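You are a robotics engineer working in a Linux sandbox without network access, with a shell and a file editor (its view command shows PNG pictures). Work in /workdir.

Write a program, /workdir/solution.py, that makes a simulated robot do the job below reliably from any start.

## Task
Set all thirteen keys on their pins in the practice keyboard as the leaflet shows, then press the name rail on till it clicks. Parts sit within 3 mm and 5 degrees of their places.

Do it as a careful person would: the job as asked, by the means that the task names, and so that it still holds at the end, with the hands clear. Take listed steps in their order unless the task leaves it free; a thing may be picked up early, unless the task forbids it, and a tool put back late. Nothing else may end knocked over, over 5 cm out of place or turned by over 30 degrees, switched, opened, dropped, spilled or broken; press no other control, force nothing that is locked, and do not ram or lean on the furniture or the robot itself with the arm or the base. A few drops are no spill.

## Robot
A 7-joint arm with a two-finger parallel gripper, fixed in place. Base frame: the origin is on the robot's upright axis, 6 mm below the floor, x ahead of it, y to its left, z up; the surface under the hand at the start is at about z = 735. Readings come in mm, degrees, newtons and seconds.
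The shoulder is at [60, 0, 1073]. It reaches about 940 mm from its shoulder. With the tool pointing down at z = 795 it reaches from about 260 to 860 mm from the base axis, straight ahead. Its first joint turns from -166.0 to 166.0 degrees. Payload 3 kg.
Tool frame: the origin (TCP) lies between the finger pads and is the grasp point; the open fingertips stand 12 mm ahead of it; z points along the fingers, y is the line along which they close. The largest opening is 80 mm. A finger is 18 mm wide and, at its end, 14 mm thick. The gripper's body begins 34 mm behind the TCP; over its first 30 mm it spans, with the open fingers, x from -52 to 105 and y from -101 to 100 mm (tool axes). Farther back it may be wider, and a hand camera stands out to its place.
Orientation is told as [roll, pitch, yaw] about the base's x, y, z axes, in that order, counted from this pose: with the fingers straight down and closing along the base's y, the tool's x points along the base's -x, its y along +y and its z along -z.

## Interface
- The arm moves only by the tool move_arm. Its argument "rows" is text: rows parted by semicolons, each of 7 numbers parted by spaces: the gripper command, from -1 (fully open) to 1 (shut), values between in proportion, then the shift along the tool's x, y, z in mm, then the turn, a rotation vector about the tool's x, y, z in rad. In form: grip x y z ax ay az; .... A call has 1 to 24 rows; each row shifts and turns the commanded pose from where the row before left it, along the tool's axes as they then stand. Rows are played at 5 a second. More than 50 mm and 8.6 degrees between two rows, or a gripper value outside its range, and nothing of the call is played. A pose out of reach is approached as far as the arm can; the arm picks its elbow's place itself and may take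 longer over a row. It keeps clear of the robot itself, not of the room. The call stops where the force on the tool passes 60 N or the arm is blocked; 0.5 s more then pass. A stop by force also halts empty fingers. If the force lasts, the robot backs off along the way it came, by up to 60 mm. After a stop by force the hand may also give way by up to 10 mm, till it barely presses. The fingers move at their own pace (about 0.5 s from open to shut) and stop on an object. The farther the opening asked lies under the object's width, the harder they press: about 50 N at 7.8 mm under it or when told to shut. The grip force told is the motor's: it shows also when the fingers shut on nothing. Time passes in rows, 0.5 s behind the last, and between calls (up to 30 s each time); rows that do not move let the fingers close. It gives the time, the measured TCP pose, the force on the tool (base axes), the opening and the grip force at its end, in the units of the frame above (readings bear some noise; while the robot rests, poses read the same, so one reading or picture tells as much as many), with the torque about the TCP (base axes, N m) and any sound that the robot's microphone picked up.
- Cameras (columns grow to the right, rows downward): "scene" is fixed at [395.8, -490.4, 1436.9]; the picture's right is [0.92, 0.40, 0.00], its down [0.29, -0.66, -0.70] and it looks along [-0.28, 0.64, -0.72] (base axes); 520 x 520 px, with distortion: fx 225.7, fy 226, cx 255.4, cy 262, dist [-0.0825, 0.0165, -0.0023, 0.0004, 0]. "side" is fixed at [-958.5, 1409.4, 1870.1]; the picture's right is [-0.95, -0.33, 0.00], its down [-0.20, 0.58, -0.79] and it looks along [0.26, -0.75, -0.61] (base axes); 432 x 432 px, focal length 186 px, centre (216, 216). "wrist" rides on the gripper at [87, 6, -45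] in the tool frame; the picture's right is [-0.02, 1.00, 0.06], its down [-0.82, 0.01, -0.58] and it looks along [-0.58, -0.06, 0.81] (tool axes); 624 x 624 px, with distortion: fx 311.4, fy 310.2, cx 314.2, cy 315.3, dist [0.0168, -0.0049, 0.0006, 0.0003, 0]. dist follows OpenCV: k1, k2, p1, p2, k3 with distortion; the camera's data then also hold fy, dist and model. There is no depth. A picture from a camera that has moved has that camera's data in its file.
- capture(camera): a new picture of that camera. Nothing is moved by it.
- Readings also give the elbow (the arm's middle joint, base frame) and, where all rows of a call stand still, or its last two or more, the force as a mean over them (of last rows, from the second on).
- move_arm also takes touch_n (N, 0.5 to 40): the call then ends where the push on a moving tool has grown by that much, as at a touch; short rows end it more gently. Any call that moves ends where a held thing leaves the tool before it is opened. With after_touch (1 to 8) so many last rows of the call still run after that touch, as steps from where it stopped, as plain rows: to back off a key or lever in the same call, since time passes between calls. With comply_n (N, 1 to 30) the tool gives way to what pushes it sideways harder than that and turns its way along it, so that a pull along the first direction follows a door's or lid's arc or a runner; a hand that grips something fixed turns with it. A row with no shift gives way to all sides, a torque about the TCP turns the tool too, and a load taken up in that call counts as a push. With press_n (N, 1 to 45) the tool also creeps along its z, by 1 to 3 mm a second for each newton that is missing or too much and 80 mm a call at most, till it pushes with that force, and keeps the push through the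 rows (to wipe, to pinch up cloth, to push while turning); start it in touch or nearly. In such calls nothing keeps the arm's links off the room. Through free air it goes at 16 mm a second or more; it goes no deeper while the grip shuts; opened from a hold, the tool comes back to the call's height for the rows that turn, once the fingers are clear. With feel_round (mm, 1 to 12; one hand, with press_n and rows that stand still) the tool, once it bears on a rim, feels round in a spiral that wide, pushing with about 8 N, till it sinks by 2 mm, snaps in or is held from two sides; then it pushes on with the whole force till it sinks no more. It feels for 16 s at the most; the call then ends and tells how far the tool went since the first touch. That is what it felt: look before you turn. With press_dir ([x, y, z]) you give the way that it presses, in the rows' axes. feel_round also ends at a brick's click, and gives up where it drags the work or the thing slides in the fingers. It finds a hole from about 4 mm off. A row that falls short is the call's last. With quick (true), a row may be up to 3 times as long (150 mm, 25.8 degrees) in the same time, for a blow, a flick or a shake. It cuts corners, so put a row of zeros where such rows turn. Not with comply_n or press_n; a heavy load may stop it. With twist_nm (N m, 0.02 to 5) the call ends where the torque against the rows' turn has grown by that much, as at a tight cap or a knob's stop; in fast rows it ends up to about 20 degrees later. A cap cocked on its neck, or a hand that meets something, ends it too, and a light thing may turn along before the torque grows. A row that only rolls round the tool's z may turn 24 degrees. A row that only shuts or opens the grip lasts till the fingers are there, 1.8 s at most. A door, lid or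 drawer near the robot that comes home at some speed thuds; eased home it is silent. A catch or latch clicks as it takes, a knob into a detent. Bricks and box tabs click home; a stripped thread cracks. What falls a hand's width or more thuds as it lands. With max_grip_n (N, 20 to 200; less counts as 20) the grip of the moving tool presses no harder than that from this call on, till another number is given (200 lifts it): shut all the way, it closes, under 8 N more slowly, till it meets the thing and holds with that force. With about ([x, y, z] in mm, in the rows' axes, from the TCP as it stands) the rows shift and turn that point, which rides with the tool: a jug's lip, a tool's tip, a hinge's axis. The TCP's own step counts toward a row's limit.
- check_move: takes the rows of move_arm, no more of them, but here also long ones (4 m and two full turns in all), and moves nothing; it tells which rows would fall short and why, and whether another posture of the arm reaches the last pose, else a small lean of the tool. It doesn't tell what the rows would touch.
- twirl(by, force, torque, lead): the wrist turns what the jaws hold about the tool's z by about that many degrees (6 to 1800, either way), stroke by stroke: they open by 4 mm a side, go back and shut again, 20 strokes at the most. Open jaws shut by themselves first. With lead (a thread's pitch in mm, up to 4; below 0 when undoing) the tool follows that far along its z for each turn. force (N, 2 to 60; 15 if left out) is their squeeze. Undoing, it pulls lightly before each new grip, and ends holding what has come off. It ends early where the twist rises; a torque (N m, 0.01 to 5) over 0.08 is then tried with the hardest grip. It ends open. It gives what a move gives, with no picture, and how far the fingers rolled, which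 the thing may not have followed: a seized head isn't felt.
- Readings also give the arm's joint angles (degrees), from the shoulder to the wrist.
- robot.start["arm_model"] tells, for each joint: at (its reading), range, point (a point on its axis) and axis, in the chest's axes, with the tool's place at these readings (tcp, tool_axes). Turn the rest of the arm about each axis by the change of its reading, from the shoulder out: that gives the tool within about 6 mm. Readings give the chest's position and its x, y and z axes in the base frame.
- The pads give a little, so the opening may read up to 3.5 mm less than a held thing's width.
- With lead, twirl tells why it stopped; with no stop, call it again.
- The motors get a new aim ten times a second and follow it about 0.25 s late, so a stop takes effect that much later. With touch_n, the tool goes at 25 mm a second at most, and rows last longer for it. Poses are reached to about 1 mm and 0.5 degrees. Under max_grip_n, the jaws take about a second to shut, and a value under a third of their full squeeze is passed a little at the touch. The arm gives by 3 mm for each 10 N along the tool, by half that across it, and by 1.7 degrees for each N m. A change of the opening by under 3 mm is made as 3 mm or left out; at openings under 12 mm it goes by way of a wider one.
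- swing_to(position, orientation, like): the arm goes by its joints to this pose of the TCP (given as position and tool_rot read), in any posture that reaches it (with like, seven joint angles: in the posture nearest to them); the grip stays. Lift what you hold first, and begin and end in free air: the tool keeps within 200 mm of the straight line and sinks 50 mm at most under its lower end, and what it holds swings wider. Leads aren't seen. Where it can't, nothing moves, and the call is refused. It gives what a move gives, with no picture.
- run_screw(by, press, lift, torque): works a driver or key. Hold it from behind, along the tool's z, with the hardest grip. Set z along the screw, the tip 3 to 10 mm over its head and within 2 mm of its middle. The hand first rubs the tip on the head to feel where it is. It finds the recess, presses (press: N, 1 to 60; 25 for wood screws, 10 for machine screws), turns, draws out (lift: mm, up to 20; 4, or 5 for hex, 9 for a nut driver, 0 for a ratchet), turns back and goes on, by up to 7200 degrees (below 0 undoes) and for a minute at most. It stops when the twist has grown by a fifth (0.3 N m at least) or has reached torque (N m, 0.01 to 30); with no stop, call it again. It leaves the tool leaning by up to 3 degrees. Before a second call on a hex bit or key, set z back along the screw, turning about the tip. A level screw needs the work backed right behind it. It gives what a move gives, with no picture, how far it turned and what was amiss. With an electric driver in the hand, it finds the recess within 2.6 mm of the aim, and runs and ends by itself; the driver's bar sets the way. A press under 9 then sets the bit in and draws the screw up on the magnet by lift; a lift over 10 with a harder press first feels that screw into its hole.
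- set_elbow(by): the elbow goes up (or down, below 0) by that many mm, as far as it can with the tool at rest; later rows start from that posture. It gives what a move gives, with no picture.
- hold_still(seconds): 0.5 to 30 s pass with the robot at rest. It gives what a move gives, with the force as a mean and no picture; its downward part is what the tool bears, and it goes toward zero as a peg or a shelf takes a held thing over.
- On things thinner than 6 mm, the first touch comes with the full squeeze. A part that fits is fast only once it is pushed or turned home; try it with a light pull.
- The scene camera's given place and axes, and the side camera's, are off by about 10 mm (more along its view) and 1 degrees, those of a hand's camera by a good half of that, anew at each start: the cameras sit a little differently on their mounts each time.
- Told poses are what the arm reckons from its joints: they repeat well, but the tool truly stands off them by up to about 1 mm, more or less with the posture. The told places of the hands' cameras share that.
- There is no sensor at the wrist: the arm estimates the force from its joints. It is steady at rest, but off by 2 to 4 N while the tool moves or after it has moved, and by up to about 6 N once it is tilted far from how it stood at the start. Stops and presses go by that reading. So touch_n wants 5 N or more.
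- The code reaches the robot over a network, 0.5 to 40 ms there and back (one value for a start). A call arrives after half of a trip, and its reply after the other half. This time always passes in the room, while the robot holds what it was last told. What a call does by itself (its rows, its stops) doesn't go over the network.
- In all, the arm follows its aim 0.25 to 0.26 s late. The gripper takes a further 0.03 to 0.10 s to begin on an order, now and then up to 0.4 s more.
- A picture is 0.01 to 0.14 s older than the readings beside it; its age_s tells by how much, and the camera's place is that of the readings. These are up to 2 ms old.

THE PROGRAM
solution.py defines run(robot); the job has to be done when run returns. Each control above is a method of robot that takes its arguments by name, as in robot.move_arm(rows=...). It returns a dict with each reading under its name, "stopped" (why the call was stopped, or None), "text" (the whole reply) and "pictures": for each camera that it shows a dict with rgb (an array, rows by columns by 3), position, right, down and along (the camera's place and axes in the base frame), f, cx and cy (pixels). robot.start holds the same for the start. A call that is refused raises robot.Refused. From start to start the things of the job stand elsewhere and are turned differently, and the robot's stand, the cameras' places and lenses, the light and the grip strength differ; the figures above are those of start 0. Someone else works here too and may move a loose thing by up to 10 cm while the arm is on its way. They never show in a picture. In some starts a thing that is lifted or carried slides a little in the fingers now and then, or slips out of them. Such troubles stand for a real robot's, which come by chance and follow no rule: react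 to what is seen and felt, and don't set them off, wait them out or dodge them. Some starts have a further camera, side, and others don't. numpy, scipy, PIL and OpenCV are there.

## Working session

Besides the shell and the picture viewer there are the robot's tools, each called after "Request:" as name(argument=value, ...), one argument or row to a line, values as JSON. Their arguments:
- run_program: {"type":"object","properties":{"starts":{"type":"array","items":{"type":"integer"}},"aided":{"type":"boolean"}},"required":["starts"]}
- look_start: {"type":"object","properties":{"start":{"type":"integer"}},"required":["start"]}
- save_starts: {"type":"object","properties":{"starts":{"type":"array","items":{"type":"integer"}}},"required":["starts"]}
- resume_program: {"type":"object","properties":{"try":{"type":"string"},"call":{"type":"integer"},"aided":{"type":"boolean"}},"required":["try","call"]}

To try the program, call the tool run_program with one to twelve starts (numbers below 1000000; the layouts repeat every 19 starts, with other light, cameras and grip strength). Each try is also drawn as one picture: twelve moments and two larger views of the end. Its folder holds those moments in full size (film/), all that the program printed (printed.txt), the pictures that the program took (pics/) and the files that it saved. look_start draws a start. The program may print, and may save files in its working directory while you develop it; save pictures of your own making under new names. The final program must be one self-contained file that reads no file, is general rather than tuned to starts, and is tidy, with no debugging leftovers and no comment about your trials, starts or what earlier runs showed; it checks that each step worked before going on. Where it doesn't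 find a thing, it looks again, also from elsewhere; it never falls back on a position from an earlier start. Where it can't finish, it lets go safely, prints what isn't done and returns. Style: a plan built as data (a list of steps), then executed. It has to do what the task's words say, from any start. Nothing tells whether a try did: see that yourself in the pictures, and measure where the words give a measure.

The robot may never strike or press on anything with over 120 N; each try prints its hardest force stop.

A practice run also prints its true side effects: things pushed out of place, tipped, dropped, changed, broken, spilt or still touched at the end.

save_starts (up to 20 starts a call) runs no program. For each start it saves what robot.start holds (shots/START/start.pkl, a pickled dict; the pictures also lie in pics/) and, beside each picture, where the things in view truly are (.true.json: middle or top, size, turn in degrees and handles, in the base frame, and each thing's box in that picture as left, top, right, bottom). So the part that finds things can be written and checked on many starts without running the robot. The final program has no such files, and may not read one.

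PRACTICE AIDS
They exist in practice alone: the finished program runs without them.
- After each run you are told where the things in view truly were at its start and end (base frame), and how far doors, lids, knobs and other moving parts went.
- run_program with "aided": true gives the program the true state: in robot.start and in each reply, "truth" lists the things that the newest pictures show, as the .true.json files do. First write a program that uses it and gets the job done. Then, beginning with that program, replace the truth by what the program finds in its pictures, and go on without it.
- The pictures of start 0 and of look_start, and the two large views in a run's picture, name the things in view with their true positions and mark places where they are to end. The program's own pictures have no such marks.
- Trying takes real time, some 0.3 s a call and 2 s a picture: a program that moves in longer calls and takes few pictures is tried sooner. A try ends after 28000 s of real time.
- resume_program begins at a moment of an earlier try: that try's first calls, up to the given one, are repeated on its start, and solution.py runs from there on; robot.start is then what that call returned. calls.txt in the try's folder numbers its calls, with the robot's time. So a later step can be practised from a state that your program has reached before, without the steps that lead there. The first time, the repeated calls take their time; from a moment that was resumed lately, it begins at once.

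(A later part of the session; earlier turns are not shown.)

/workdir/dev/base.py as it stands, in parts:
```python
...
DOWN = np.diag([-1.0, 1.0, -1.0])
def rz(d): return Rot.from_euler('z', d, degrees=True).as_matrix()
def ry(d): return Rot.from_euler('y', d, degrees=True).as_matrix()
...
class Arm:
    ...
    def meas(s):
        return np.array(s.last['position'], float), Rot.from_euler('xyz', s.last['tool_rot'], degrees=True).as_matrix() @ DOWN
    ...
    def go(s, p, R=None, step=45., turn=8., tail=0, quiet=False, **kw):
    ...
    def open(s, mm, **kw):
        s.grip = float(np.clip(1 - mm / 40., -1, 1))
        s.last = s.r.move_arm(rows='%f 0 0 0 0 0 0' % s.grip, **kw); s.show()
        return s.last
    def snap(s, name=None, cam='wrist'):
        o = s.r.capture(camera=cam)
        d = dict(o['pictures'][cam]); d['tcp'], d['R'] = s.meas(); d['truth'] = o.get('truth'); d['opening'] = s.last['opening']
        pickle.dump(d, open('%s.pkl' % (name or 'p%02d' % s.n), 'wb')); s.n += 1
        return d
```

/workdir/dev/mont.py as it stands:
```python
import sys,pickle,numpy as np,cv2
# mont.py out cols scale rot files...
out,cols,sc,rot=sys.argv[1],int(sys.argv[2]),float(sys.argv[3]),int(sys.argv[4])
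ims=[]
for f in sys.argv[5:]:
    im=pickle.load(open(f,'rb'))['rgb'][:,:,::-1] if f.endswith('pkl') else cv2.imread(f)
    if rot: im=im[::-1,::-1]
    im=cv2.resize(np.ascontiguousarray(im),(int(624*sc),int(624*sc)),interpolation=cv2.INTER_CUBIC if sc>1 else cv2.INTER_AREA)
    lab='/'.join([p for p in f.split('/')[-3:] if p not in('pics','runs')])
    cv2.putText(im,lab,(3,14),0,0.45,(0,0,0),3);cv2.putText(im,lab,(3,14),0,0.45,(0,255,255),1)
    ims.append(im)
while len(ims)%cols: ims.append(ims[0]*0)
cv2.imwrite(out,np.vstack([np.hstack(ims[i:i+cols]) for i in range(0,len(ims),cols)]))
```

View /workdir/v1.png

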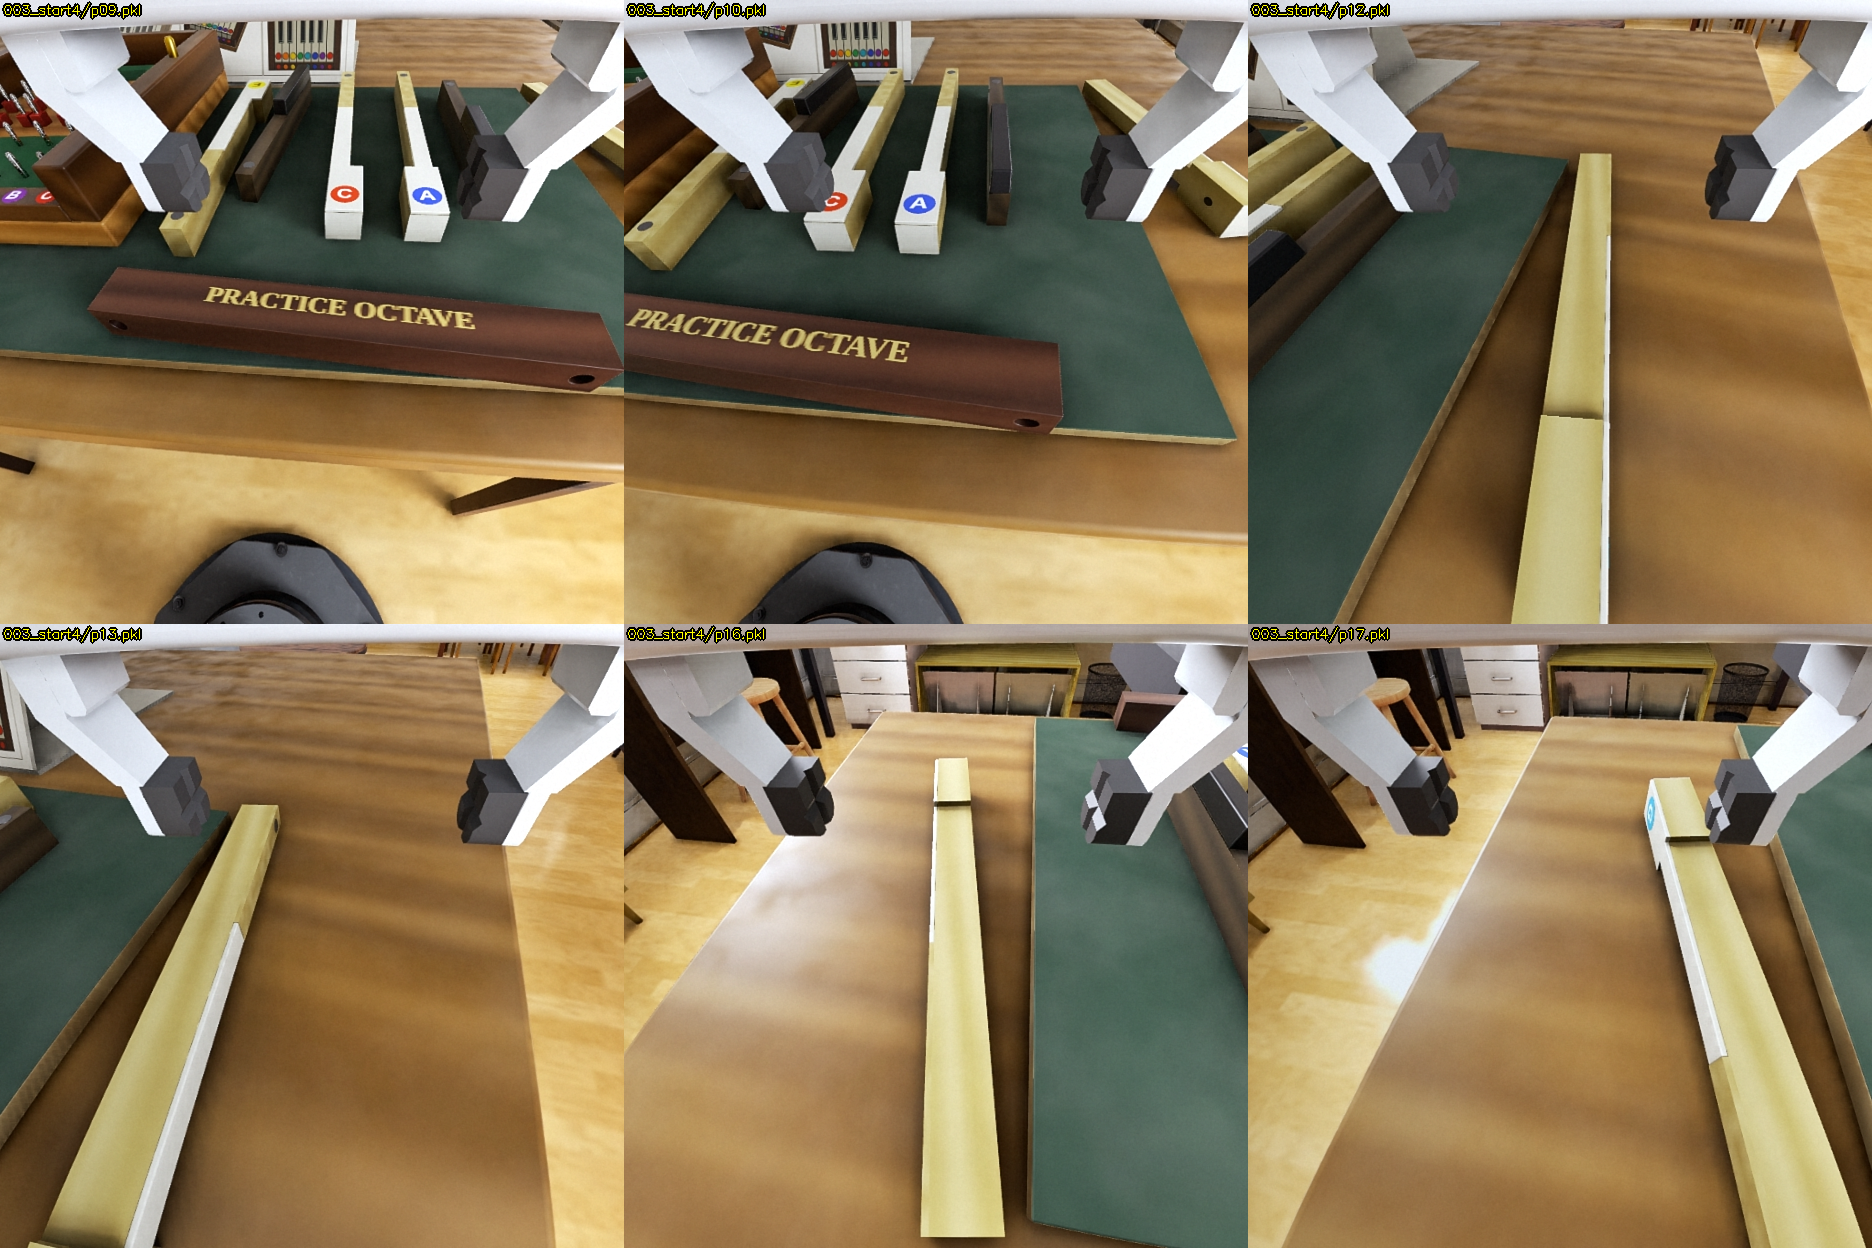

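```bash
cd /workdir; cat > dev/e2.py <<'E'
def run(robot):
    a = Arm(robot)
    T = robot.start['truth']
    F = [t for t in T if t['name'] == 'key frame'][0]
    c = np.array(F['centre']); c[2] = F['foot_top_z'][0]
    RF = rz(F['yaw'])
    w = robot.start['pictures']['wrist']
    pm, Rm = a.meas()
    camoff = Rm.T @ (w['position'] - pm)
    def cam_at(p, yaw=90, tilt=0):
        R = RF @ rz(yaw) @ ry(tilt) @ DOWN
        a.go(c + RF @ np.array(p, float) - R @ camoff, R, tail=2); a.snap()
    cam_at([0, -150, 300], 90)
    S = min([t for t in T if t['name'] == 'sharp key'], key=lambda t: (RF.T @ (np.array(t['centre']) - c))[1])
    p = np.array(S['centre']); p[2] = S['foot_top_z'][1] - 4
    Rk = rz(S['yaw'] + 270)
    a.go(p + [0, 0, 100], Rk @ DOWN); a.open(0); a.snap('shut')
    d = Rk @ np.array([0, 1., 0]); d *= -np.sign(d @ RF[:, 1])
    q = p + Rk @ np.array([30., 0, 0])
    for sg in (1, -1):
        q = p + Rk @ np.array([sg * 30., 0, 0])
        if (RF.T @ (q - p))[0] < 0: break
    a.go(q - 25 * d + [0, 0, 50]); a.go(q - 25 * d + [0, 0, 9]); a.go(q + 0 * d + [0, 0, 9], step=4); a.go(q + [0, 0, 100]); a.open(80)
    l = RF.T @ (p - c)
    cam_at([l[0], l[1] + 30, 150], 187)
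    cam_at([l[0], l[1] + 70, 130], 277)
    cam_at([l[0] - 30, l[1] + 40, 110], 277)
    cam_at([l[0], l[1] + 30, 250], 187)
    cam_at([0, -150, 300], 90)
    cam_at([360, 10, 200], 10)
    cam_at([370, 10, 90], 10)
    cam_at([405, 20, 70], 10)
    cam_at([420, -50, 65], 10)
    cam_at([360, 10, 200], 10)
    cam_at([254, -200, 200], 90)
    R = RF @ rz(90) @ DOWN
    rows = a.rows(np.array([200., -60, 900]), R)
    o = robot.check_move(rows=';'.join(rows)); print({k: v for k, v in o.items() if k != 'truth'})
    a.go([200., -60, 900], R); print({k: v for k, v in a.last.items() if k != 'truth'})
    o = robot.move_arm(rows='-1 0 0 0 0 0 0'); print(o['text'])
    o = robot.move_arm(rows='-1 -40 0 0 0 0 0'); print(o['text'])
    o = robot.check_move(rows='-1 -40 0 0 0 0 0'); print({k: v for k, v in o.items() if k != 'truth'})
    o = robot.swing_to(position=[450, 0, 1000], orientation=[0, 0, 0], like=[0, -10, 0, 140, 0, 50, 0]); print(o['text'])
    o = robot.move_arm(rows='-1 0 0 0 0 0 0'); print(o['text'])
E
cat dev/base.py dev/e2.py > solution.py
```

```text
(no output)
```

Request:
run_program(
  starts=[4],
  aided=true,
)

```text
start 4: the program ran to its end; ended at 47 s after 39 calls; force stops 0; side effects: none; picture: runs/004_start4/film.png
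truly, at the start (base frame, mm): key frame middle [515.0, 127.0, 768.0], turned -92.0 degrees; red dot key middle [504.0, -128.0, 745.0], turned -92.0 degrees; orange dot key middle [524.0, 429.0, 745.0], turned -92.0 degrees; yellow dot key middle [486.0, -34.0, 745.0], turned 88.0 degrees; green dot key middle [524.0, 284.0, 745.0], turned -84.0 degrees; teal dot key middle [528.0, -346.0, 734.0], turned -172.0 degrees; blue dot key middle [503.0, -177.0, 745.0], turned -92.0 degrees; purple dot key middle [527.0, 519.0, 745.0], turned -92.0 degrees; wide red dot key middle [522.0, 382.0, 745.0], turned -92.0 degrees; sharp key middle [516.0, 337.0, 751.0], turned 81.0 degrees; sharp key middle [516.0, -70.0, 751.0], turned 82.0 degrees; sharp key middle [526.0, 474.0, 751.0], turned -92.0 degrees; sharp key middle [502.0, -220.0, 751.0], turned -92.0 degrees; sharp key middle [360.0, 304.0, 751.0], turned -175.0 degrees; name rail middle [314.0, -120.0, 745.0], turned 84.0 degrees; keyboard project board middle [479.0, 128.0, 730.0], turned -92.0 degrees
truly, at the end (base frame, mm): key frame middle [515.0, 127.0, 768.0], turned -92.0 degrees; red dot key middle [504.0, -128.0, 745.0], turned -92.0 degrees; orange dot key middle [524.0, 429.0, 745.0], turned -92.0 degrees; yellow dot key middle [486.0, -34.0, 745.0], turned 88.0 degrees; green dot key middle [524.0, 284.0, 745.0], turned -84.0 degrees; teal dot key middle [476.0, -357.0, 734.0], turned -174.0 degrees; blue dot key middle [503.0, -177.0, 745.0], turned -92.0 degrees; purple dot key middle [527.0, 519.0, 745.0], turned -92.0 degrees; wide red dot key middle [522.0, 382.0, 745.0], turned -92.0 degrees; sharp key middle [516.0, 337.0, 751.0], turned 81.0 degrees; sharp key middle [516.0, -70.0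, 751.0], turned 82.0 degrees; sharp key middle [526.0, 474.0, 751.0], turned -92.0 degrees; sharp key middle [502.0, -220.0, 751.0], turned -92.0 degrees; sharp key middle [337.0, 302.0, 740.0], turned 15.0 degrees; name rail middle [314.0, -120.0, 745.0], turned 84.0 degrees; keyboard project board middle [479.0, 128.0, 730.0], turned -92.0 degrees
)\njoints allow a turn about the tool's z of: [180.0, -140.0]\nchest position: [-0.1, 0.3, 1072.9]\nchest axes: [[1.0, 0.0, 0.0], [0.0, 1.0, 0.0], [0.0, 0.0, 1.0]]", 'time': 42.1, 'position': [301.8, -91.7, 893.9], 'tool_rot': [0.0, 0.1, -2.1], 'force': [-1.8, -0.4, -0.1], 'torque': [0.17, -0.33, 0.04], 'opening': 79.6, 'gripper_force': 0.1, 'joint angles': [-76.9, -88.8, 81.9, 173.6, 81.7, 89.8, -68.5], 'elbow': [67.9, 325.9, 1091.0], 'out of reach, approached as far as the arm can': 'row 3 (row 3: joint 4 at its end (1 is at the shoulder); short by 26.0 mm and 0.0 degrees)', "joints allow a turn about the tool's z of": [180.0, -140.0], 'chest position': [-0.1, 0.3, 1072.9], 'chest axes': [[1.0, 0.0, 0.0], [0.0, 1.0, 0.0], [0.0, 0.0, 1.0]], 'pictures': {}}
time: 42.8
position: [301.7, -91.8, 893.9]
tool_rot: [0.0, 0.1, -2.1]
force: [-1.8, -0.2, 0.0]
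mean force: [-1.75, -0.35, -0.02]
torque: [0.15, -0.33, 0.02]
opening: 79.6
gripper_force: 0.2
joint angles: [-76.9, -88.8, 81.9, 173.6, 81.7, 89.8, -68.5]
elbow: [67.9, 325.9, 1091.0]
joints allow a turn about the tool's z of: [180.0, -140.0]
chest position: [-0.1, 0.3, 1072.9]
chest axes: [[1.0, 0.0, 0.0], [0.0, 1.0, 0.0], [0.0, 0.0, 1.0]]
time: 43.6
position: [341.2, -93.1, 893.5]
tool_rot: [0.2, 0.3, -2.1]
force: [-1.5, 0.0, -0.5]
torque: [0.09, -0.28, 0.17]
opening: 79.6
gripper_force: 0.1
joint angles: [-82.3, -79.6, 81.8, 166.9, 79.4, 82.0, -67.1]
elbow: [98.9, 317.1, 1141.1]
joints allow a turn about the tool's z of: [180.0, -180.0]
chest position: [0.0, 0.2, 1072.9]
chest axes: [[1.0, 0.0, -0.0001], [0.0, 1.0, 0.0001], [0.0001, -0.0001, 1.0]]
{'stopped': None, 'text': 'every row is in reach', 'every row is in reach': '', 'pictures': {}}
time: 46.3
position: [450.2, 0.1, 1000.4]
tool_rot: [0.0, 0.1, -0.3]
force: [-1.2, -1.7, 0.9]
torque: [0.23, -0.07, 0.08]
opening: 79.6
gripper_force: 0.1
joint angles: [-12.9, -22.5, 13.1, 152.8, 6.5, 49.4, -4.7]
elbow: [18.9, 28.9, 1395.8]
chest position: [0.0, 0.2, 1072.9]
chest axes: [[1.0, 0.0, -0.0001], [0.0, 1.0, 0.0], [0.0001, 0.0, 1.0]]
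time: 47.1
position: [449.9, 0.1, 1000.3]
tool_rot: [0.0, 0.0, -0.1]
force: [-0.8, -1.6, 1.1]
mean force: [-0.88, -1.6, 1.01]
torque: [0.4, -0.07, 0.1]
opening: 79.6
gripper_force: 0.2
joint angles: [-12.9, -22.5, 13.2, 152.9, 6.6, 49.3, -5.0]
elbow: [18.0, 29.1, 1395.9]
joints allow a turn about the tool's z of: [160.0, -250.0]
chest position: [-0.1, 0.3, 1072.9]
chest axes: [[1.0, 0.0, 0.0], [0.0, 1.0, 0.0], [0.0, 0.0, 1.0]]
```

```bash
cd /workdir; R=runs/004_start4; cut -c1-420 $R/printed.txt | sed -n 14,21p; python3 dev/mont.py v1.png 3 1 1 $R/shut.pkl $R/p{03,04,08,09,10}.pkl
```

```text
t28.5 [527.0, -316.5, 889.1] [0.1, 0.2, -81.9] err [-0.  -0.5 -0.4] [ 0.21 -0.07  0.1 ] F [-0.9, 0.6, 0.0] T [-0.06, -0.2, 0.11] op 79.6 0.1 J [-15.9, 18.8, -18.2, 124.1, 9.7, 38.4, 41.0] 
t30.1 [526.1, -325.7, 778.8] [0.1, 0.2, -81.9] err [-0.6  0.3 -0.7] [ 0.21 -0.07  0.1 ] F [-1.0, -0.5, -1.3] T [0.26, -0.18, 0.21] op 79.6 0.0 J [-18.7, 33.7, -15.0, 121.1, 18.7, 27.4, 34.0] 
t31.3 [535.2, -361.5, 758.7] [0.1, 0.2, -81.9] err [-0.2 -0.2 -0.8] [ 0.21 -0.07  0.1 ] F [-1.5, 0.0, -0.1] T [0.06, -0.27, 0.27] op 79.6 0.0 J [-22.2, 39.6, -14.2, 113.9, 19.4, 28.8, 31.5] 
t32.7 [464.6, -374.2, 755.8] [-0.2, 0.2, -81.9] err [-0.3 -0.3  1.3] [0.17 0.23 0.1 ] F [-0.8, 0.9, 3.9] T [-0.02, -0.13, 0.12] op 79.6 0.1 J [-26.5, 35.2, -14.1, 123.5, 20.6, 23.7, 24.7] 
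t34.5 [526.9, -316.3, 889.0] [0.0, 0.1, -82.0] err [-0.1 -0.3 -0.5] [ 0.1   0.01 -0.  ] F [-1.4, -1.1, 0.0] T [0.27, -0.38, 0.13] op 79.6 0.1 J [-13.4, 19.1, -20.8, 124.1, 10.8, 38.5, 40.4] 
t37.8 [390.2, -119.9, 889.2] [0.1, 0.1, -2.0] err [-0.2  0.  -0.3] [ 0.1  0.1 -0. ] F [-0.2, -0.9, 0.0] T [0.3, -0.22, 0.24] op 79.6 0.0 J [-7.7, -12.5, -13.8, 164.7, -6.3, 27.7, -13.6] 
{'stopped': None, 'text': 'would fall short: row 3, 4, 5 (row 3: joint 4 at its end (1 is at the shoulder); short by 26.0 mm and 0.0 degrees; another posture of the arm reaches the last pose)', 'would fall short': 'row 3, 4, 5 (row 3: joint 4 at its end (1 is at the shoulder); short by 26.0 mm and 0.0 degrees; another posture of the arm reaches the last pose)', 'pictures': {}}
t42.1 [301.8, -91.7, 893.9] [0.0, 0.1, -2.1] err [101.8 -31.7  -6.1] [ 0.   0.1 -0.1] F [-1.8, -0.4, -0.1] T [0.17, -0.33, 0.04] op 79.6 0.1 J [-76.9, -88.8, 81.9, 173.6, 81.7, 89.8, -68.5] 
```

View /workdir/v1.png

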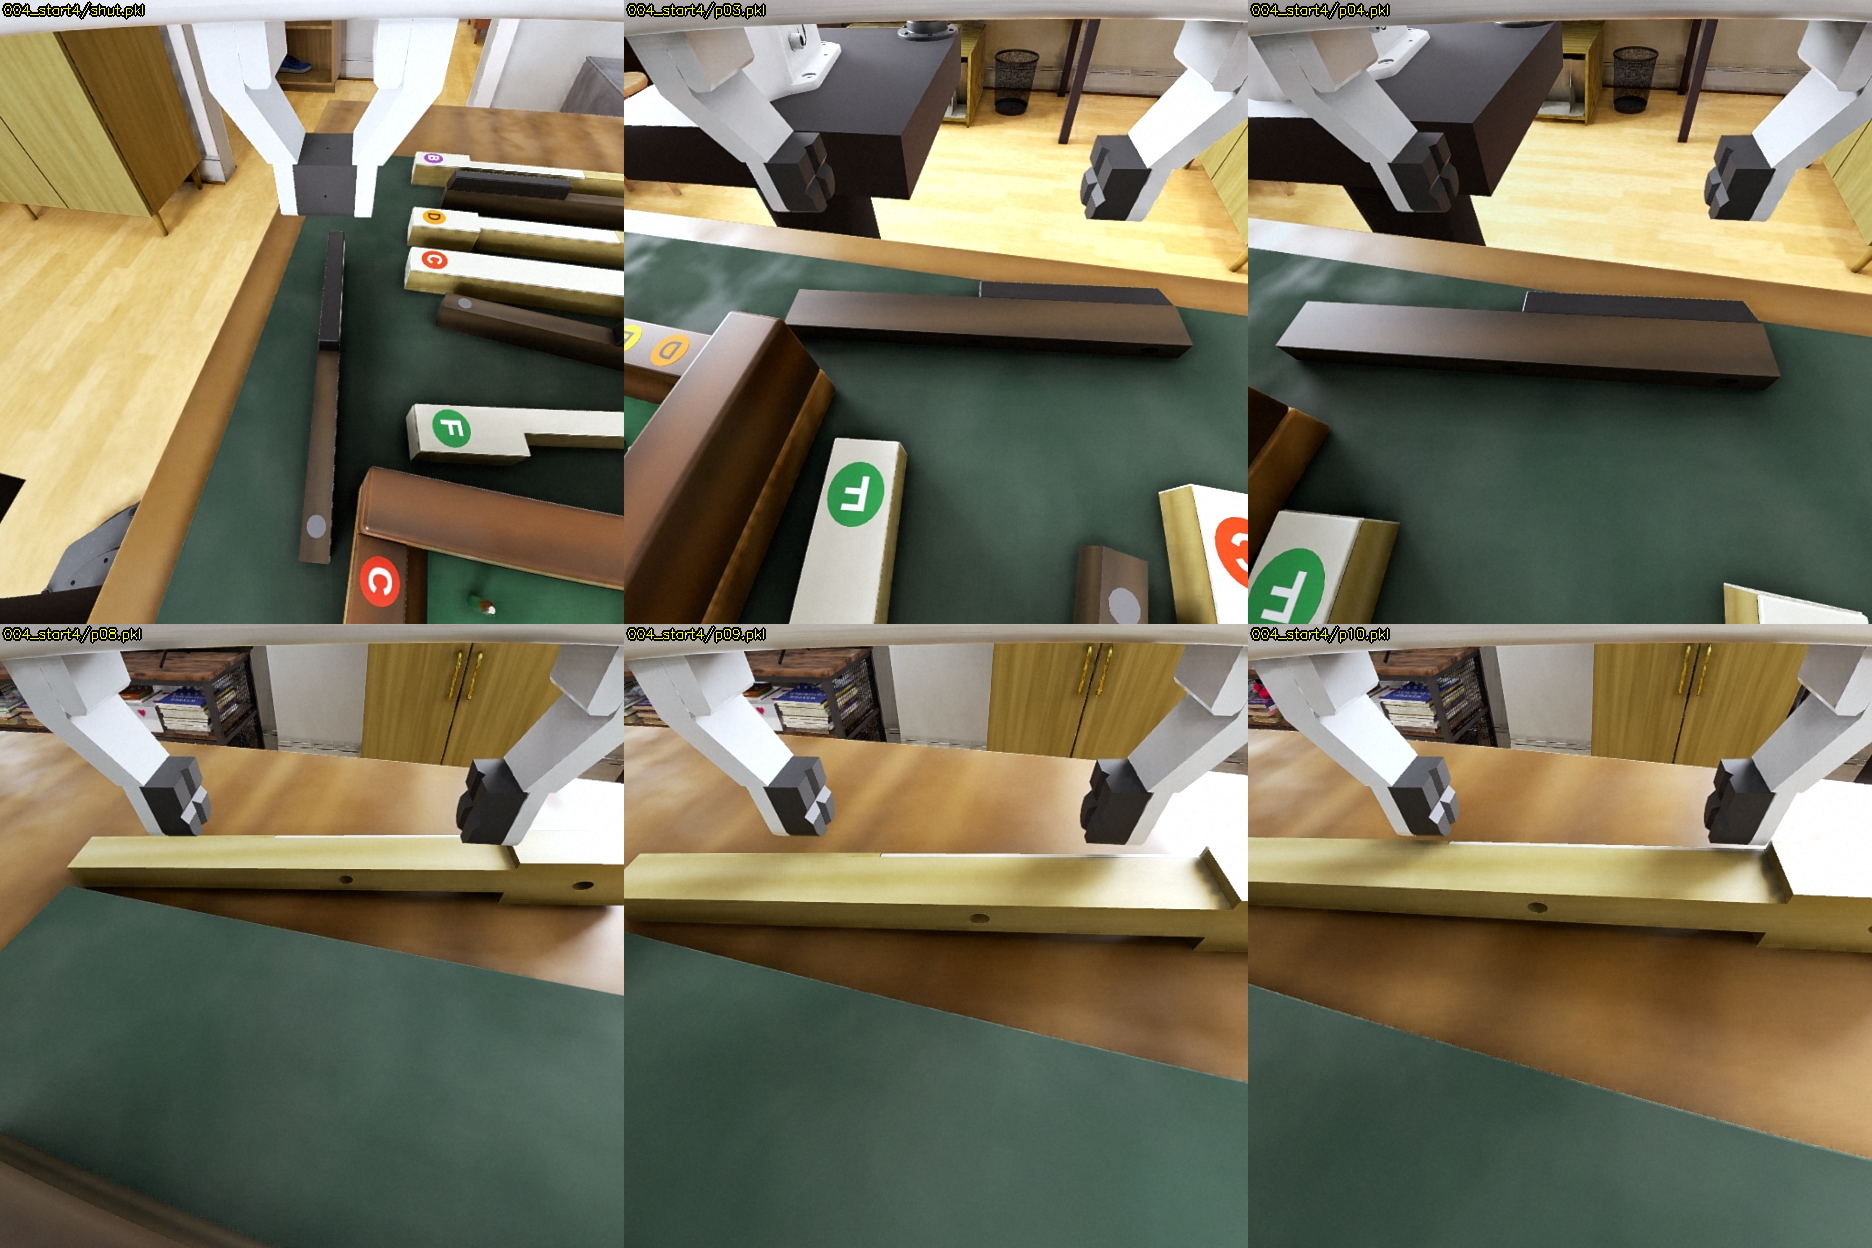

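Request:
save_starts(
  starts=[20,21,22,23,24,25,26,27,28,29,30,31,32,33,34,35,36,37,38,39],
)

```text
shots/20: start.pkl, pics/000_scene.true.json, pics/000_wrist.true.json, pics/000_side.true.json
shots/21: start.pkl, pics/000_scene.true.json, pics/000_wrist.true.json, pics/000_side.true.json
shots/22: start.pkl, pics/000_scene.true.json, pics/000_wrist.true.json, pics/000_side.true.json
shots/23: start.pkl, pics/000_scene.true.json, pics/000_wrist.true.json, pics/000_side.true.json
shots/24: start.pkl, pics/000_scene.true.json, pics/000_wrist.true.json, pics/000_side.true.json
shots/25: start.pkl, pics/000_scene.true.json, pics/000_wrist.true.json, pics/000_side.true.json
shots/26: start.pkl, pics/000_scene.true.json, pics/000_wrist.true.json, pics/000_side.true.json
shots/27: start.pkl, pics/000_scene.true.json, pics/000_wrist.true.json, pics/000_side.true.json
shots/28: start.pkl, pics/000_scene.true.json, pics/000_wrist.true.json, pics/000_side.true.json
shots/29: start.pkl, pics/000_scene.true.json, pics/000_wrist.true.json, pics/000_side.true.json
shots/30: start.pkl, pics/000_scene.true.json, pics/000_wrist.true.json, pics/000_side.true.json
shots/31: start.pkl, pics/000_scene.true.json, pics/000_wrist.true.json, pics/000_side.true.json
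shots/32: start.pkl, pics/000_scene.true.json, pics/000_wrist.true.json, pics/000_side.true.json
shots/33: start.pkl, pics/000_scene.true.json, pics/000_wrist.true.json, pics/000_side.true.json
shots/34: start.pkl, pics/000_scene.true.json, pics/000_wrist.true.json, pics/000_side.true.json
shots/35: start.pkl, pics/000_scene.true.json, pics/000_wrist.true.json, pics/000_side.true.json
shots/36: start.pkl, pics/000_scene.true.json, pics/000_wrist.true.json, pics/000_side.true.json
shots/37: start.pkl, pics/000_scene.true.json, pics/000_wrist.true.json, pics/000_side.true.json
shots/38: start.pkl, pics/000_scene.true.json, pics/000_wrist.true.json, pics/000_side.true.json
shots/39: start.pkl, pics/000_scene.true.json, pics/000_wrist.true.json, pics/000_side.true.json
```

Request:
save_starts(
  starts=[40,41,42,43,44,45,46,47,48,49,50,51,52,53,54,55,56,57,58,59],
)

```text
shots/40: start.pkl, pics/000_scene.true.json, pics/000_wrist.true.json, pics/000_side.true.json
shots/41: start.pkl, pics/000_scene.true.json, pics/000_wrist.true.json, pics/000_side.true.json
shots/42: start.pkl, pics/000_scene.true.json, pics/000_wrist.true.json, pics/000_side.true.json
shots/43: start.pkl, pics/000_scene.true.json, pics/000_wrist.true.json, pics/000_side.true.json
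shots/44: start.pkl, pics/000_scene.true.json, pics/000_wrist.true.json, pics/000_side.true.json
shots/45: start.pkl, pics/000_scene.true.json, pics/000_wrist.true.json, pics/000_side.true.json
shots/46: start.pkl, pics/000_scene.true.json, pics/000_wrist.true.json, pics/000_side.true.json
shots/47: start.pkl, pics/000_scene.true.json, pics/000_wrist.true.json, pics/000_side.true.json
shots/48: start.pkl, pics/000_scene.true.json, pics/000_wrist.true.json, pics/000_side.true.json
shots/49: start.pkl, pics/000_scene.true.json, pics/000_wrist.true.json, pics/000_side.true.json
shots/50: start.pkl, pics/000_scene.true.json, pics/000_wrist.true.json, pics/000_side.true.json
shots/51: start.pkl, pics/000_scene.true.json, pics/000_wrist.true.json, pics/000_side.true.json
shots/52: start.pkl, pics/000_scene.true.json, pics/000_wrist.true.json, pics/000_side.true.json
shots/53: start.pkl, pics/000_scene.true.json, pics/000_wrist.true.json, pics/000_side.true.json
shots/54: start.pkl, pics/000_scene.true.json, pics/000_wrist.true.json, pics/000_side.true.json
shots/55: start.pkl, pics/000_scene.true.json, pics/000_wrist.true.json, pics/000_side.true.json
shots/56: start.pkl, pics/000_scene.true.json, pics/000_wrist.true.json, pics/000_side.true.json
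shots/57: start.pkl, pics/000_scene.true.json, pics/000_wrist.true.json, pics/000_side.true.json
shots/58: start.pkl, pics/000_scene.true.json, pics/000_wrist.true.json, pics/000_side.true.json
shots/59: start.pkl, pics/000_scene.true.json, pics/000_wrist.true.json, pics/000_side.true.json
```

Request:
save_starts(
  starts=[60,61,62,63,64,65,66,67,68,69,70,71,72,73,74,75,76,77,78,79],
)

```text
shots/60: start.pkl, pics/000_scene.true.json, pics/000_wrist.true.json, pics/000_side.true.json
shots/61: start.pkl, pics/000_scene.true.json, pics/000_wrist.true.json, pics/000_side.true.json
shots/62: start.pkl, pics/000_scene.true.json, pics/000_wrist.true.json, pics/000_side.true.json
shots/63: start.pkl, pics/000_scene.true.json, pics/000_wrist.true.json, pics/000_side.true.json
shots/64: start.pkl, pics/000_scene.true.json, pics/000_wrist.true.json, pics/000_side.true.json
shots/65: start.pkl, pics/000_scene.true.json, pics/000_wrist.true.json, pics/000_side.true.json
shots/66: start.pkl, pics/000_scene.true.json, pics/000_wrist.true.json, pics/000_side.true.json
shots/67: start.pkl, pics/000_scene.true.json, pics/000_wrist.true.json, pics/000_side.true.json
shots/68: start.pkl, pics/000_scene.true.json, pics/000_wrist.true.json, pics/000_side.true.json
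shots/69: start.pkl, pics/000_scene.true.json, pics/000_wrist.true.json, pics/000_side.true.json
shots/70: start.pkl, pics/000_scene.true.json, pics/000_wrist.true.json, pics/000_side.true.json
shots/71: start.pkl, pics/000_scene.true.json, pics/000_wrist.true.json, pics/000_side.true.json
shots/72: start.pkl, pics/000_scene.true.json, pics/000_wrist.true.json, pics/000_side.true.json
shots/73: start.pkl, pics/000_scene.true.json, pics/000_wrist.true.json, pics/000_side.true.json
shots/74: start.pkl, pics/000_scene.true.json, pics/000_wrist.true.json, pics/000_side.true.json
shots/75: start.pkl, pics/000_scene.true.json, pics/000_wrist.true.json, pics/000_side.true.json
shots/76: start.pkl, pics/000_scene.true.json, pics/000_wrist.true.json, pics/000_side.true.json
shots/77: start.pkl, pics/000_scene.true.json, pics/000_wrist.true.json, pics/000_side.true.json
shots/78: start.pkl, pics/000_scene.true.json, pics/000_wrist.true.json, pics/000_side.true.json
shots/79: start.pkl, pics/000_scene.true.json, pics/000_wrist.true.json, pics/000_side.true.json
```

Request:
save_starts(
  starts=[80,81,82,83,84,85,86,87,88,89,90,91,92,93,94,95,96,97,98,99],
)

```text
shots/80: start.pkl, pics/000_scene.true.json, pics/000_wrist.true.json, pics/000_side.true.json
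shots/81: start.pkl, pics/000_scene.true.json, pics/000_wrist.true.json, pics/000_side.true.json
shots/82: start.pkl, pics/000_scene.true.json, pics/000_wrist.true.json, pics/000_side.true.json
shots/83: start.pkl, pics/000_scene.true.json, pics/000_wrist.true.json, pics/000_side.true.json
shots/84: start.pkl, pics/000_scene.true.json, pics/000_wrist.true.json, pics/000_side.true.json
shots/85: start.pkl, pics/000_scene.true.json, pics/000_wrist.true.json, pics/000_side.true.json
shots/86: start.pkl, pics/000_scene.true.json, pics/000_wrist.true.json, pics/000_side.true.json
shots/87: start.pkl, pics/000_scene.true.json, pics/000_wrist.true.json, pics/000_side.true.json
shots/88: start.pkl, pics/000_scene.true.json, pics/000_wrist.true.json, pics/000_side.true.json
shots/89: start.pkl, pics/000_scene.true.json, pics/000_wrist.true.json, pics/000_side.true.json
shots/90: start.pkl, pics/000_scene.true.json, pics/000_wrist.true.json, pics/000_side.true.json
shots/91: start.pkl, pics/000_scene.true.json, pics/000_wrist.true.json, pics/000_side.true.json
shots/92: start.pkl, pics/000_scene.true.json, pics/000_wrist.true.json, pics/000_side.true.json
shots/93: start.pkl, pics/000_scene.true.json, pics/000_wrist.true.json, pics/000_side.true.json
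shots/94: start.pkl, pics/000_scene.true.json, pics/000_wrist.true.json, pics/000_side.true.json
shots/95: start.pkl, pics/000_scene.true.json, pics/000_wrist.true.json, pics/000_side.true.json
shots/96: start.pkl, pics/000_scene.true.json, pics/000_wrist.true.json, pics/000_side.true.json
shots/97: start.pkl, pics/000_scene.true.json, pics/000_wrist.true.json, pics/000_side.true.json
shots/98: start.pkl, pics/000_scene.true.json, pics/000_wrist.true.json, pics/000_side.true.json
shots/99: start.pkl, pics/000_scene.true.json, pics/000_wrist.true.json, pics/000_side.true.json
```

```bash
cd /workdir; cat > dev/survey2.py <<'E'
import json,pickle,numpy as np,glob,sys
def truth(s):
    th={}
    for c in ['scene','wrist','side']:
        try: t=json.load(open(f'/workdir/shots/{s}/pics/000_{c}.true.json'))['things']
        except: continue
        for x in t: th[(x['name'],tuple(x.get('centre',x.get('top',[]))))]=x
    return list(th.values())
if __name__=='__main__':
  for s in sorted(range(100),key=lambda s:(s%19,s)):
    th=truth(s)
    st=pickle.load(open(f'shots/{s}/start.pkl','rb'))
    B=[x for x in th if 'frame' in x['name']][0]
    a=np.radians(B['yaw']);R=np.array([[np.cos(a),np.sin(a)],[-np.sin(a),np.cos(a)]])
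    L=[];rr=[]
    for x in th:
        if x is B or 'board' in x['name']: continue
        p=R@(np.array(x['centre'][:2])-B['centre'][:2]); rr.append(np.hypot(x['centre'][0]-60,x['centre'][1]))
        dz=x['centre'][2]-B['foot_top_z'][0]
        if x['tilt'] or abs(x['foot_top_z'][0]-B['foot_top_z'][0])>1 or 'rail' in x['name']:
            L.append(f"{x['name'].replace(' dot key','').replace(' key','').replace('name ','')}({p[0]:.0f},{p[1]:.0f},{(x['yaw']-B['yaw']+180)%360-180:.0f},T{x['tilt']},z{dz:.0f})")
    print(s,len(th),'S' if 'side' in st['pictures'] else '-',int(B['size'][1]),'r%d-%d'%(min(rr),max(rr)),' '.join(L))
E
python3 dev/survey2.py
```

```text
0 16 S 260 r308-779 rail(271,-170,-180,T90,z10)
19 16 S 260 r308-779 rail(271,-170,-180,T90,z10)
38 15 S 260 r308-779 rail(271,-170,-180,T90,z10)
57 16 S 260 r308-779 rail(271,-170,-180,T90,z10)
76 16 S 260 r308-779 rail(271,-170,-180,T90,z10)
95 16 S 260 r308-779 rail(271,-170,-180,T90,z10)
1 16 S 257 r332-787 rail(254,-160,171,T0,z13)
20 16 S 257 r332-787 rail(254,-160,171,T0,z13)
39 16 S 257 r332-787 rail(254,-160,171,T0,z13)
58 16 S 257 r332-787 rail(254,-160,171,T0,z13)
77 16 S 257 r332-787 rail(254,-160,171,T0,z13)
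96 15 S 257 r332-787 rail(254,-160,171,T0,z13)
2 16 S 269 r323-727 rail(296,-198,168,T90,z11)
21 16 S 269 r323-727 rail(296,-198,168,T90,z11)
40 16 S 269 r323-727 rail(296,-198,168,T90,z11)
59 16 S 269 r323-727 rail(296,-198,168,T90,z11)
78 16 S 269 r323-727 rail(296,-198,168,T90,z11)
97 16 S 269 r323-727 rail(296,-198,168,T90,z11)
3 16 S 257 r364-852 rail(333,-177,4,T90,z10)
22 15 S 257 r364-852 rail(333,-177,4,T90,z10)
41 16 S 257 r364-852 rail(333,-177,4,T90,z10)
60 16 S 257 r364-852 rail(333,-177,4,T90,z10)
79 16 S 257 r364-852 rail(333,-177,4,T90,z10)
98 15 S 257 r364-852 rail(333,-177,4,T90,z10)
4 16 S 271 r280-698 teal(472,29,-80,T90,z0) rail(254,-192,176,T90,z11)
23 16 S 271 r280-698 teal(472,29,-80,T90,z0) rail(254,-192,176,T90,z11)
42 15 S 271 r280-698 teal(470,29,-81,T90,z0) rail(254,-192,176,T90,z11)
61 16 S 271 r280-698 teal(471,29,-81,T90,z0) rail(254,-192,176,T90,z11)
80 16 S 271 r280-698 teal(472,29,-81,T90,z0) rail(254,-192,176,T90,z11)
99 16 S 271 r280-698 teal(472,29,-81,T90,z0) rail(254,-192,176,T90,z11)
5 16 S 274 r369-828 rail(271,-190,-169,T90,z11)
24 16 S 274 r369-828 rail(271,-190,-169,T90,z11)
43 15 S 274 r369-828 rail(271,-190,-169,T90,z11)
62 15 S 274 r369-828 rail(271,-190,-169,T90,z11)
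81 15 S 274 r369-828 rail(271,-190,-169,T90,z11)
6 15 S 271 r367-792 rail(276,-159,17,T0,z14)
25 15 S 271 r367-792 rail(276,-159,17,T0,z14)
44 16 S 271 r367-792 rail(276,-159,17,T0,z14)
63 16 S 271 r367-792 rail(276,-159,17,T0,z14)
82 16 S 271 r367-792 rail(276,-159,17,T0,z14)
7 16 S 263 r338-790 rail(304,19,93,T0,z14)
26 15 S 263 r338-790 rail(304,19,93,T0,z14)
45 15 S 263 r338-790 rail(304,19,93,T0,z14)
64 16 S 263 r338-790 rail(303,18,93,T0,z14)
83 16 S 263 r338-790 rail(304,19,93,T0,z14)
8 15 S 258 r499-813 rail(365,-196,4,T90,z10)
27 16 S 258 r499-813 rail(364,-195,4,T90,z10)
46 15 S 258 r499-813 rail(365,-196,4,T90,z10)
65 15 S 258 r499-813 rail(364,-195,4,T90,z10)
84 16 S 258 r499-813 rail(365,-196,4,T90,z10)
9 16 S 264 r325-728 teal(449,47,-9,T10,z7) purple(-468,-107,10,T0,z2) rail(253,-139,-167,T0,z13)
28 16 S 264 r325-728 teal(449,47,-9,T10,z7) purple(-468,-107,10,T0,z2) rail(253,-139,-167,T0,z13)
47 16 S 264 r325-728 teal(449,47,-9,T10,z7) purple(-468,-107,10,T0,z2) rail(253,-139,-167,T0,z13)
66 16 S 264 r325-728 teal(449,47,-9,T10,z7) purple(-468,-107,10,T0,z2) rail(253,-139,-167,T0,z13)
85 15 S 264 r325-728 teal(449,47,-9,T10,z7) purple(-468,-107,10,T0,z2) rail(253,-139,-167,T0,z13)
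10 16 S 274 r385-800 rail(321,-196,158,T90,z11)
29 15 S 274 r385-800 rail(321,-196,158,T90,z11)
48 15 S 274 r385-800 rail(321,-196,158,T90,z11)
67 16 S 274 r385-800 rail(321,-196,158,T90,z11)
86 15 S 274 r385-800 rail(321,-196,158,T90,z11)
11 16 S 258 r300-775 rail(271,-163,16,T90,z10)
30 16 S 258 r300-775 rail(271,-163,16,T90,z10)
49 16 S 258 r300-775 rail(271,-163,16,T90,z10)
68 16 S 258 r300-775 rail(271,-163,16,T90,z10)
87 16 S 258 r300-775 rail(271,-163,16,T90,z10)
12 16 S 267 r307-720 teal(520,36,28,T0,z2) rail(280,-123,-179,T0,z13)
31 16 S 267 r307-720 teal(520,36,28,T0,z2) rail(280,-123,-179,T0,z13)
50 16 S 267 r307-720 teal(520,36,28,T0,z2) rail(280,-123,-179,T0,z13)
69 16 S 267 r307-720 teal(520,36,28,T0,z2) rail(280,-123,-179,T0,z13)
88 15 S 267 r307-720 teal(520,36,28,T0,z2) rail(280,-123,-179,T0,z13)
13 16 S 271 r375-848 rail(-174,41,80,T0,z14)
32 16 S 271 r375-848 rail(-174,41,80,T0,z14)
51 16 S 271 r375-848 rail(-174,41,80,T0,z14)
70 15 S 271 r375-848 rail(-174,41,80,T0,z14)
89 15 S 271 r375-848 rail(-174,41,80,T0,z14)
14 15 S 265 r438-746 teal(466,-25,8,T0,z3) rail(-299,-155,178,T0,z14)
33 16 S 265 r438-747 teal(466,-25,8,T0,z3) rail(-299,-155,178,T0,z14)
52 16 S 265 r438-747 teal(466,-25,8,T0,z3) rail(-299,-155,178,T0,z14)
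71 16 S 265 r438-747 teal(466,-25,8,T0,z3) rail(-299,-155,178,T0,z14)
90 15 S 265 r438-747 teal(466,-25,8,T0,z3) rail(-299,-155,178,T0,z14)
15 16 S 273 r363-760 teal(471,15,-10,T0,z2) rail(153,9,-91,T0,z14)
34 15 S 273 r363-760 teal(471,15,-10,T0,z2) rail(153,9,-91,T0,z14)
53 15 S 273 r363-760 teal(470,16,-10,T0,z2) rail(153,9,-91,T0,z14)
72 16 S 273 r363-760 teal(471,15,-10,T0,z2) rail(153,9,-91,T0,z14)
91 15 S 273 r363-760 teal(471,15,-10,T0,z2) rail(153,9,-91,T0,z14)
16 16 S 271 r324-824 rail(273,-186,9,T90,z10)
35 15 S 271 r324-824 rail(273,-186,9,T90,z10)
54 16 S 271 r324-824 rail(272,-186,9,T90,z10)
73 16 S 271 r324-824 rail(273,-186,9,T90,z10)
92 15 S 271 r324-824 rail(272,-186,9,T90,z10)
17 16 S 264 r364-777 rail(-184,-8,88,T0,z14)
36 16 S 264 r364-777 rail(-184,-8,88,T0,z14)
55 16 S 264 r364-777 rail(-184,-8,88,T0,z14)
74 16 S 264 r364-777 rail(-184,-8,88,T0,z14)
93 16 S 264 r364-777 rail(-184,-8,88,T0,z14)
18 16 S 268 r330-774 rail(208,-175,-172,T90,z10)
37 15 S 268 r330-774 rail(208,-175,-172,T90,z10)
56 16 S 268 r330-774 rail(208,-175,-172,T90,z10)
75 16 S 268 r330-774 rail(208,-175,-172,T90,z10)
94 16 S 268 r330-774 rail(208,-175,-172,T90,z10)
```

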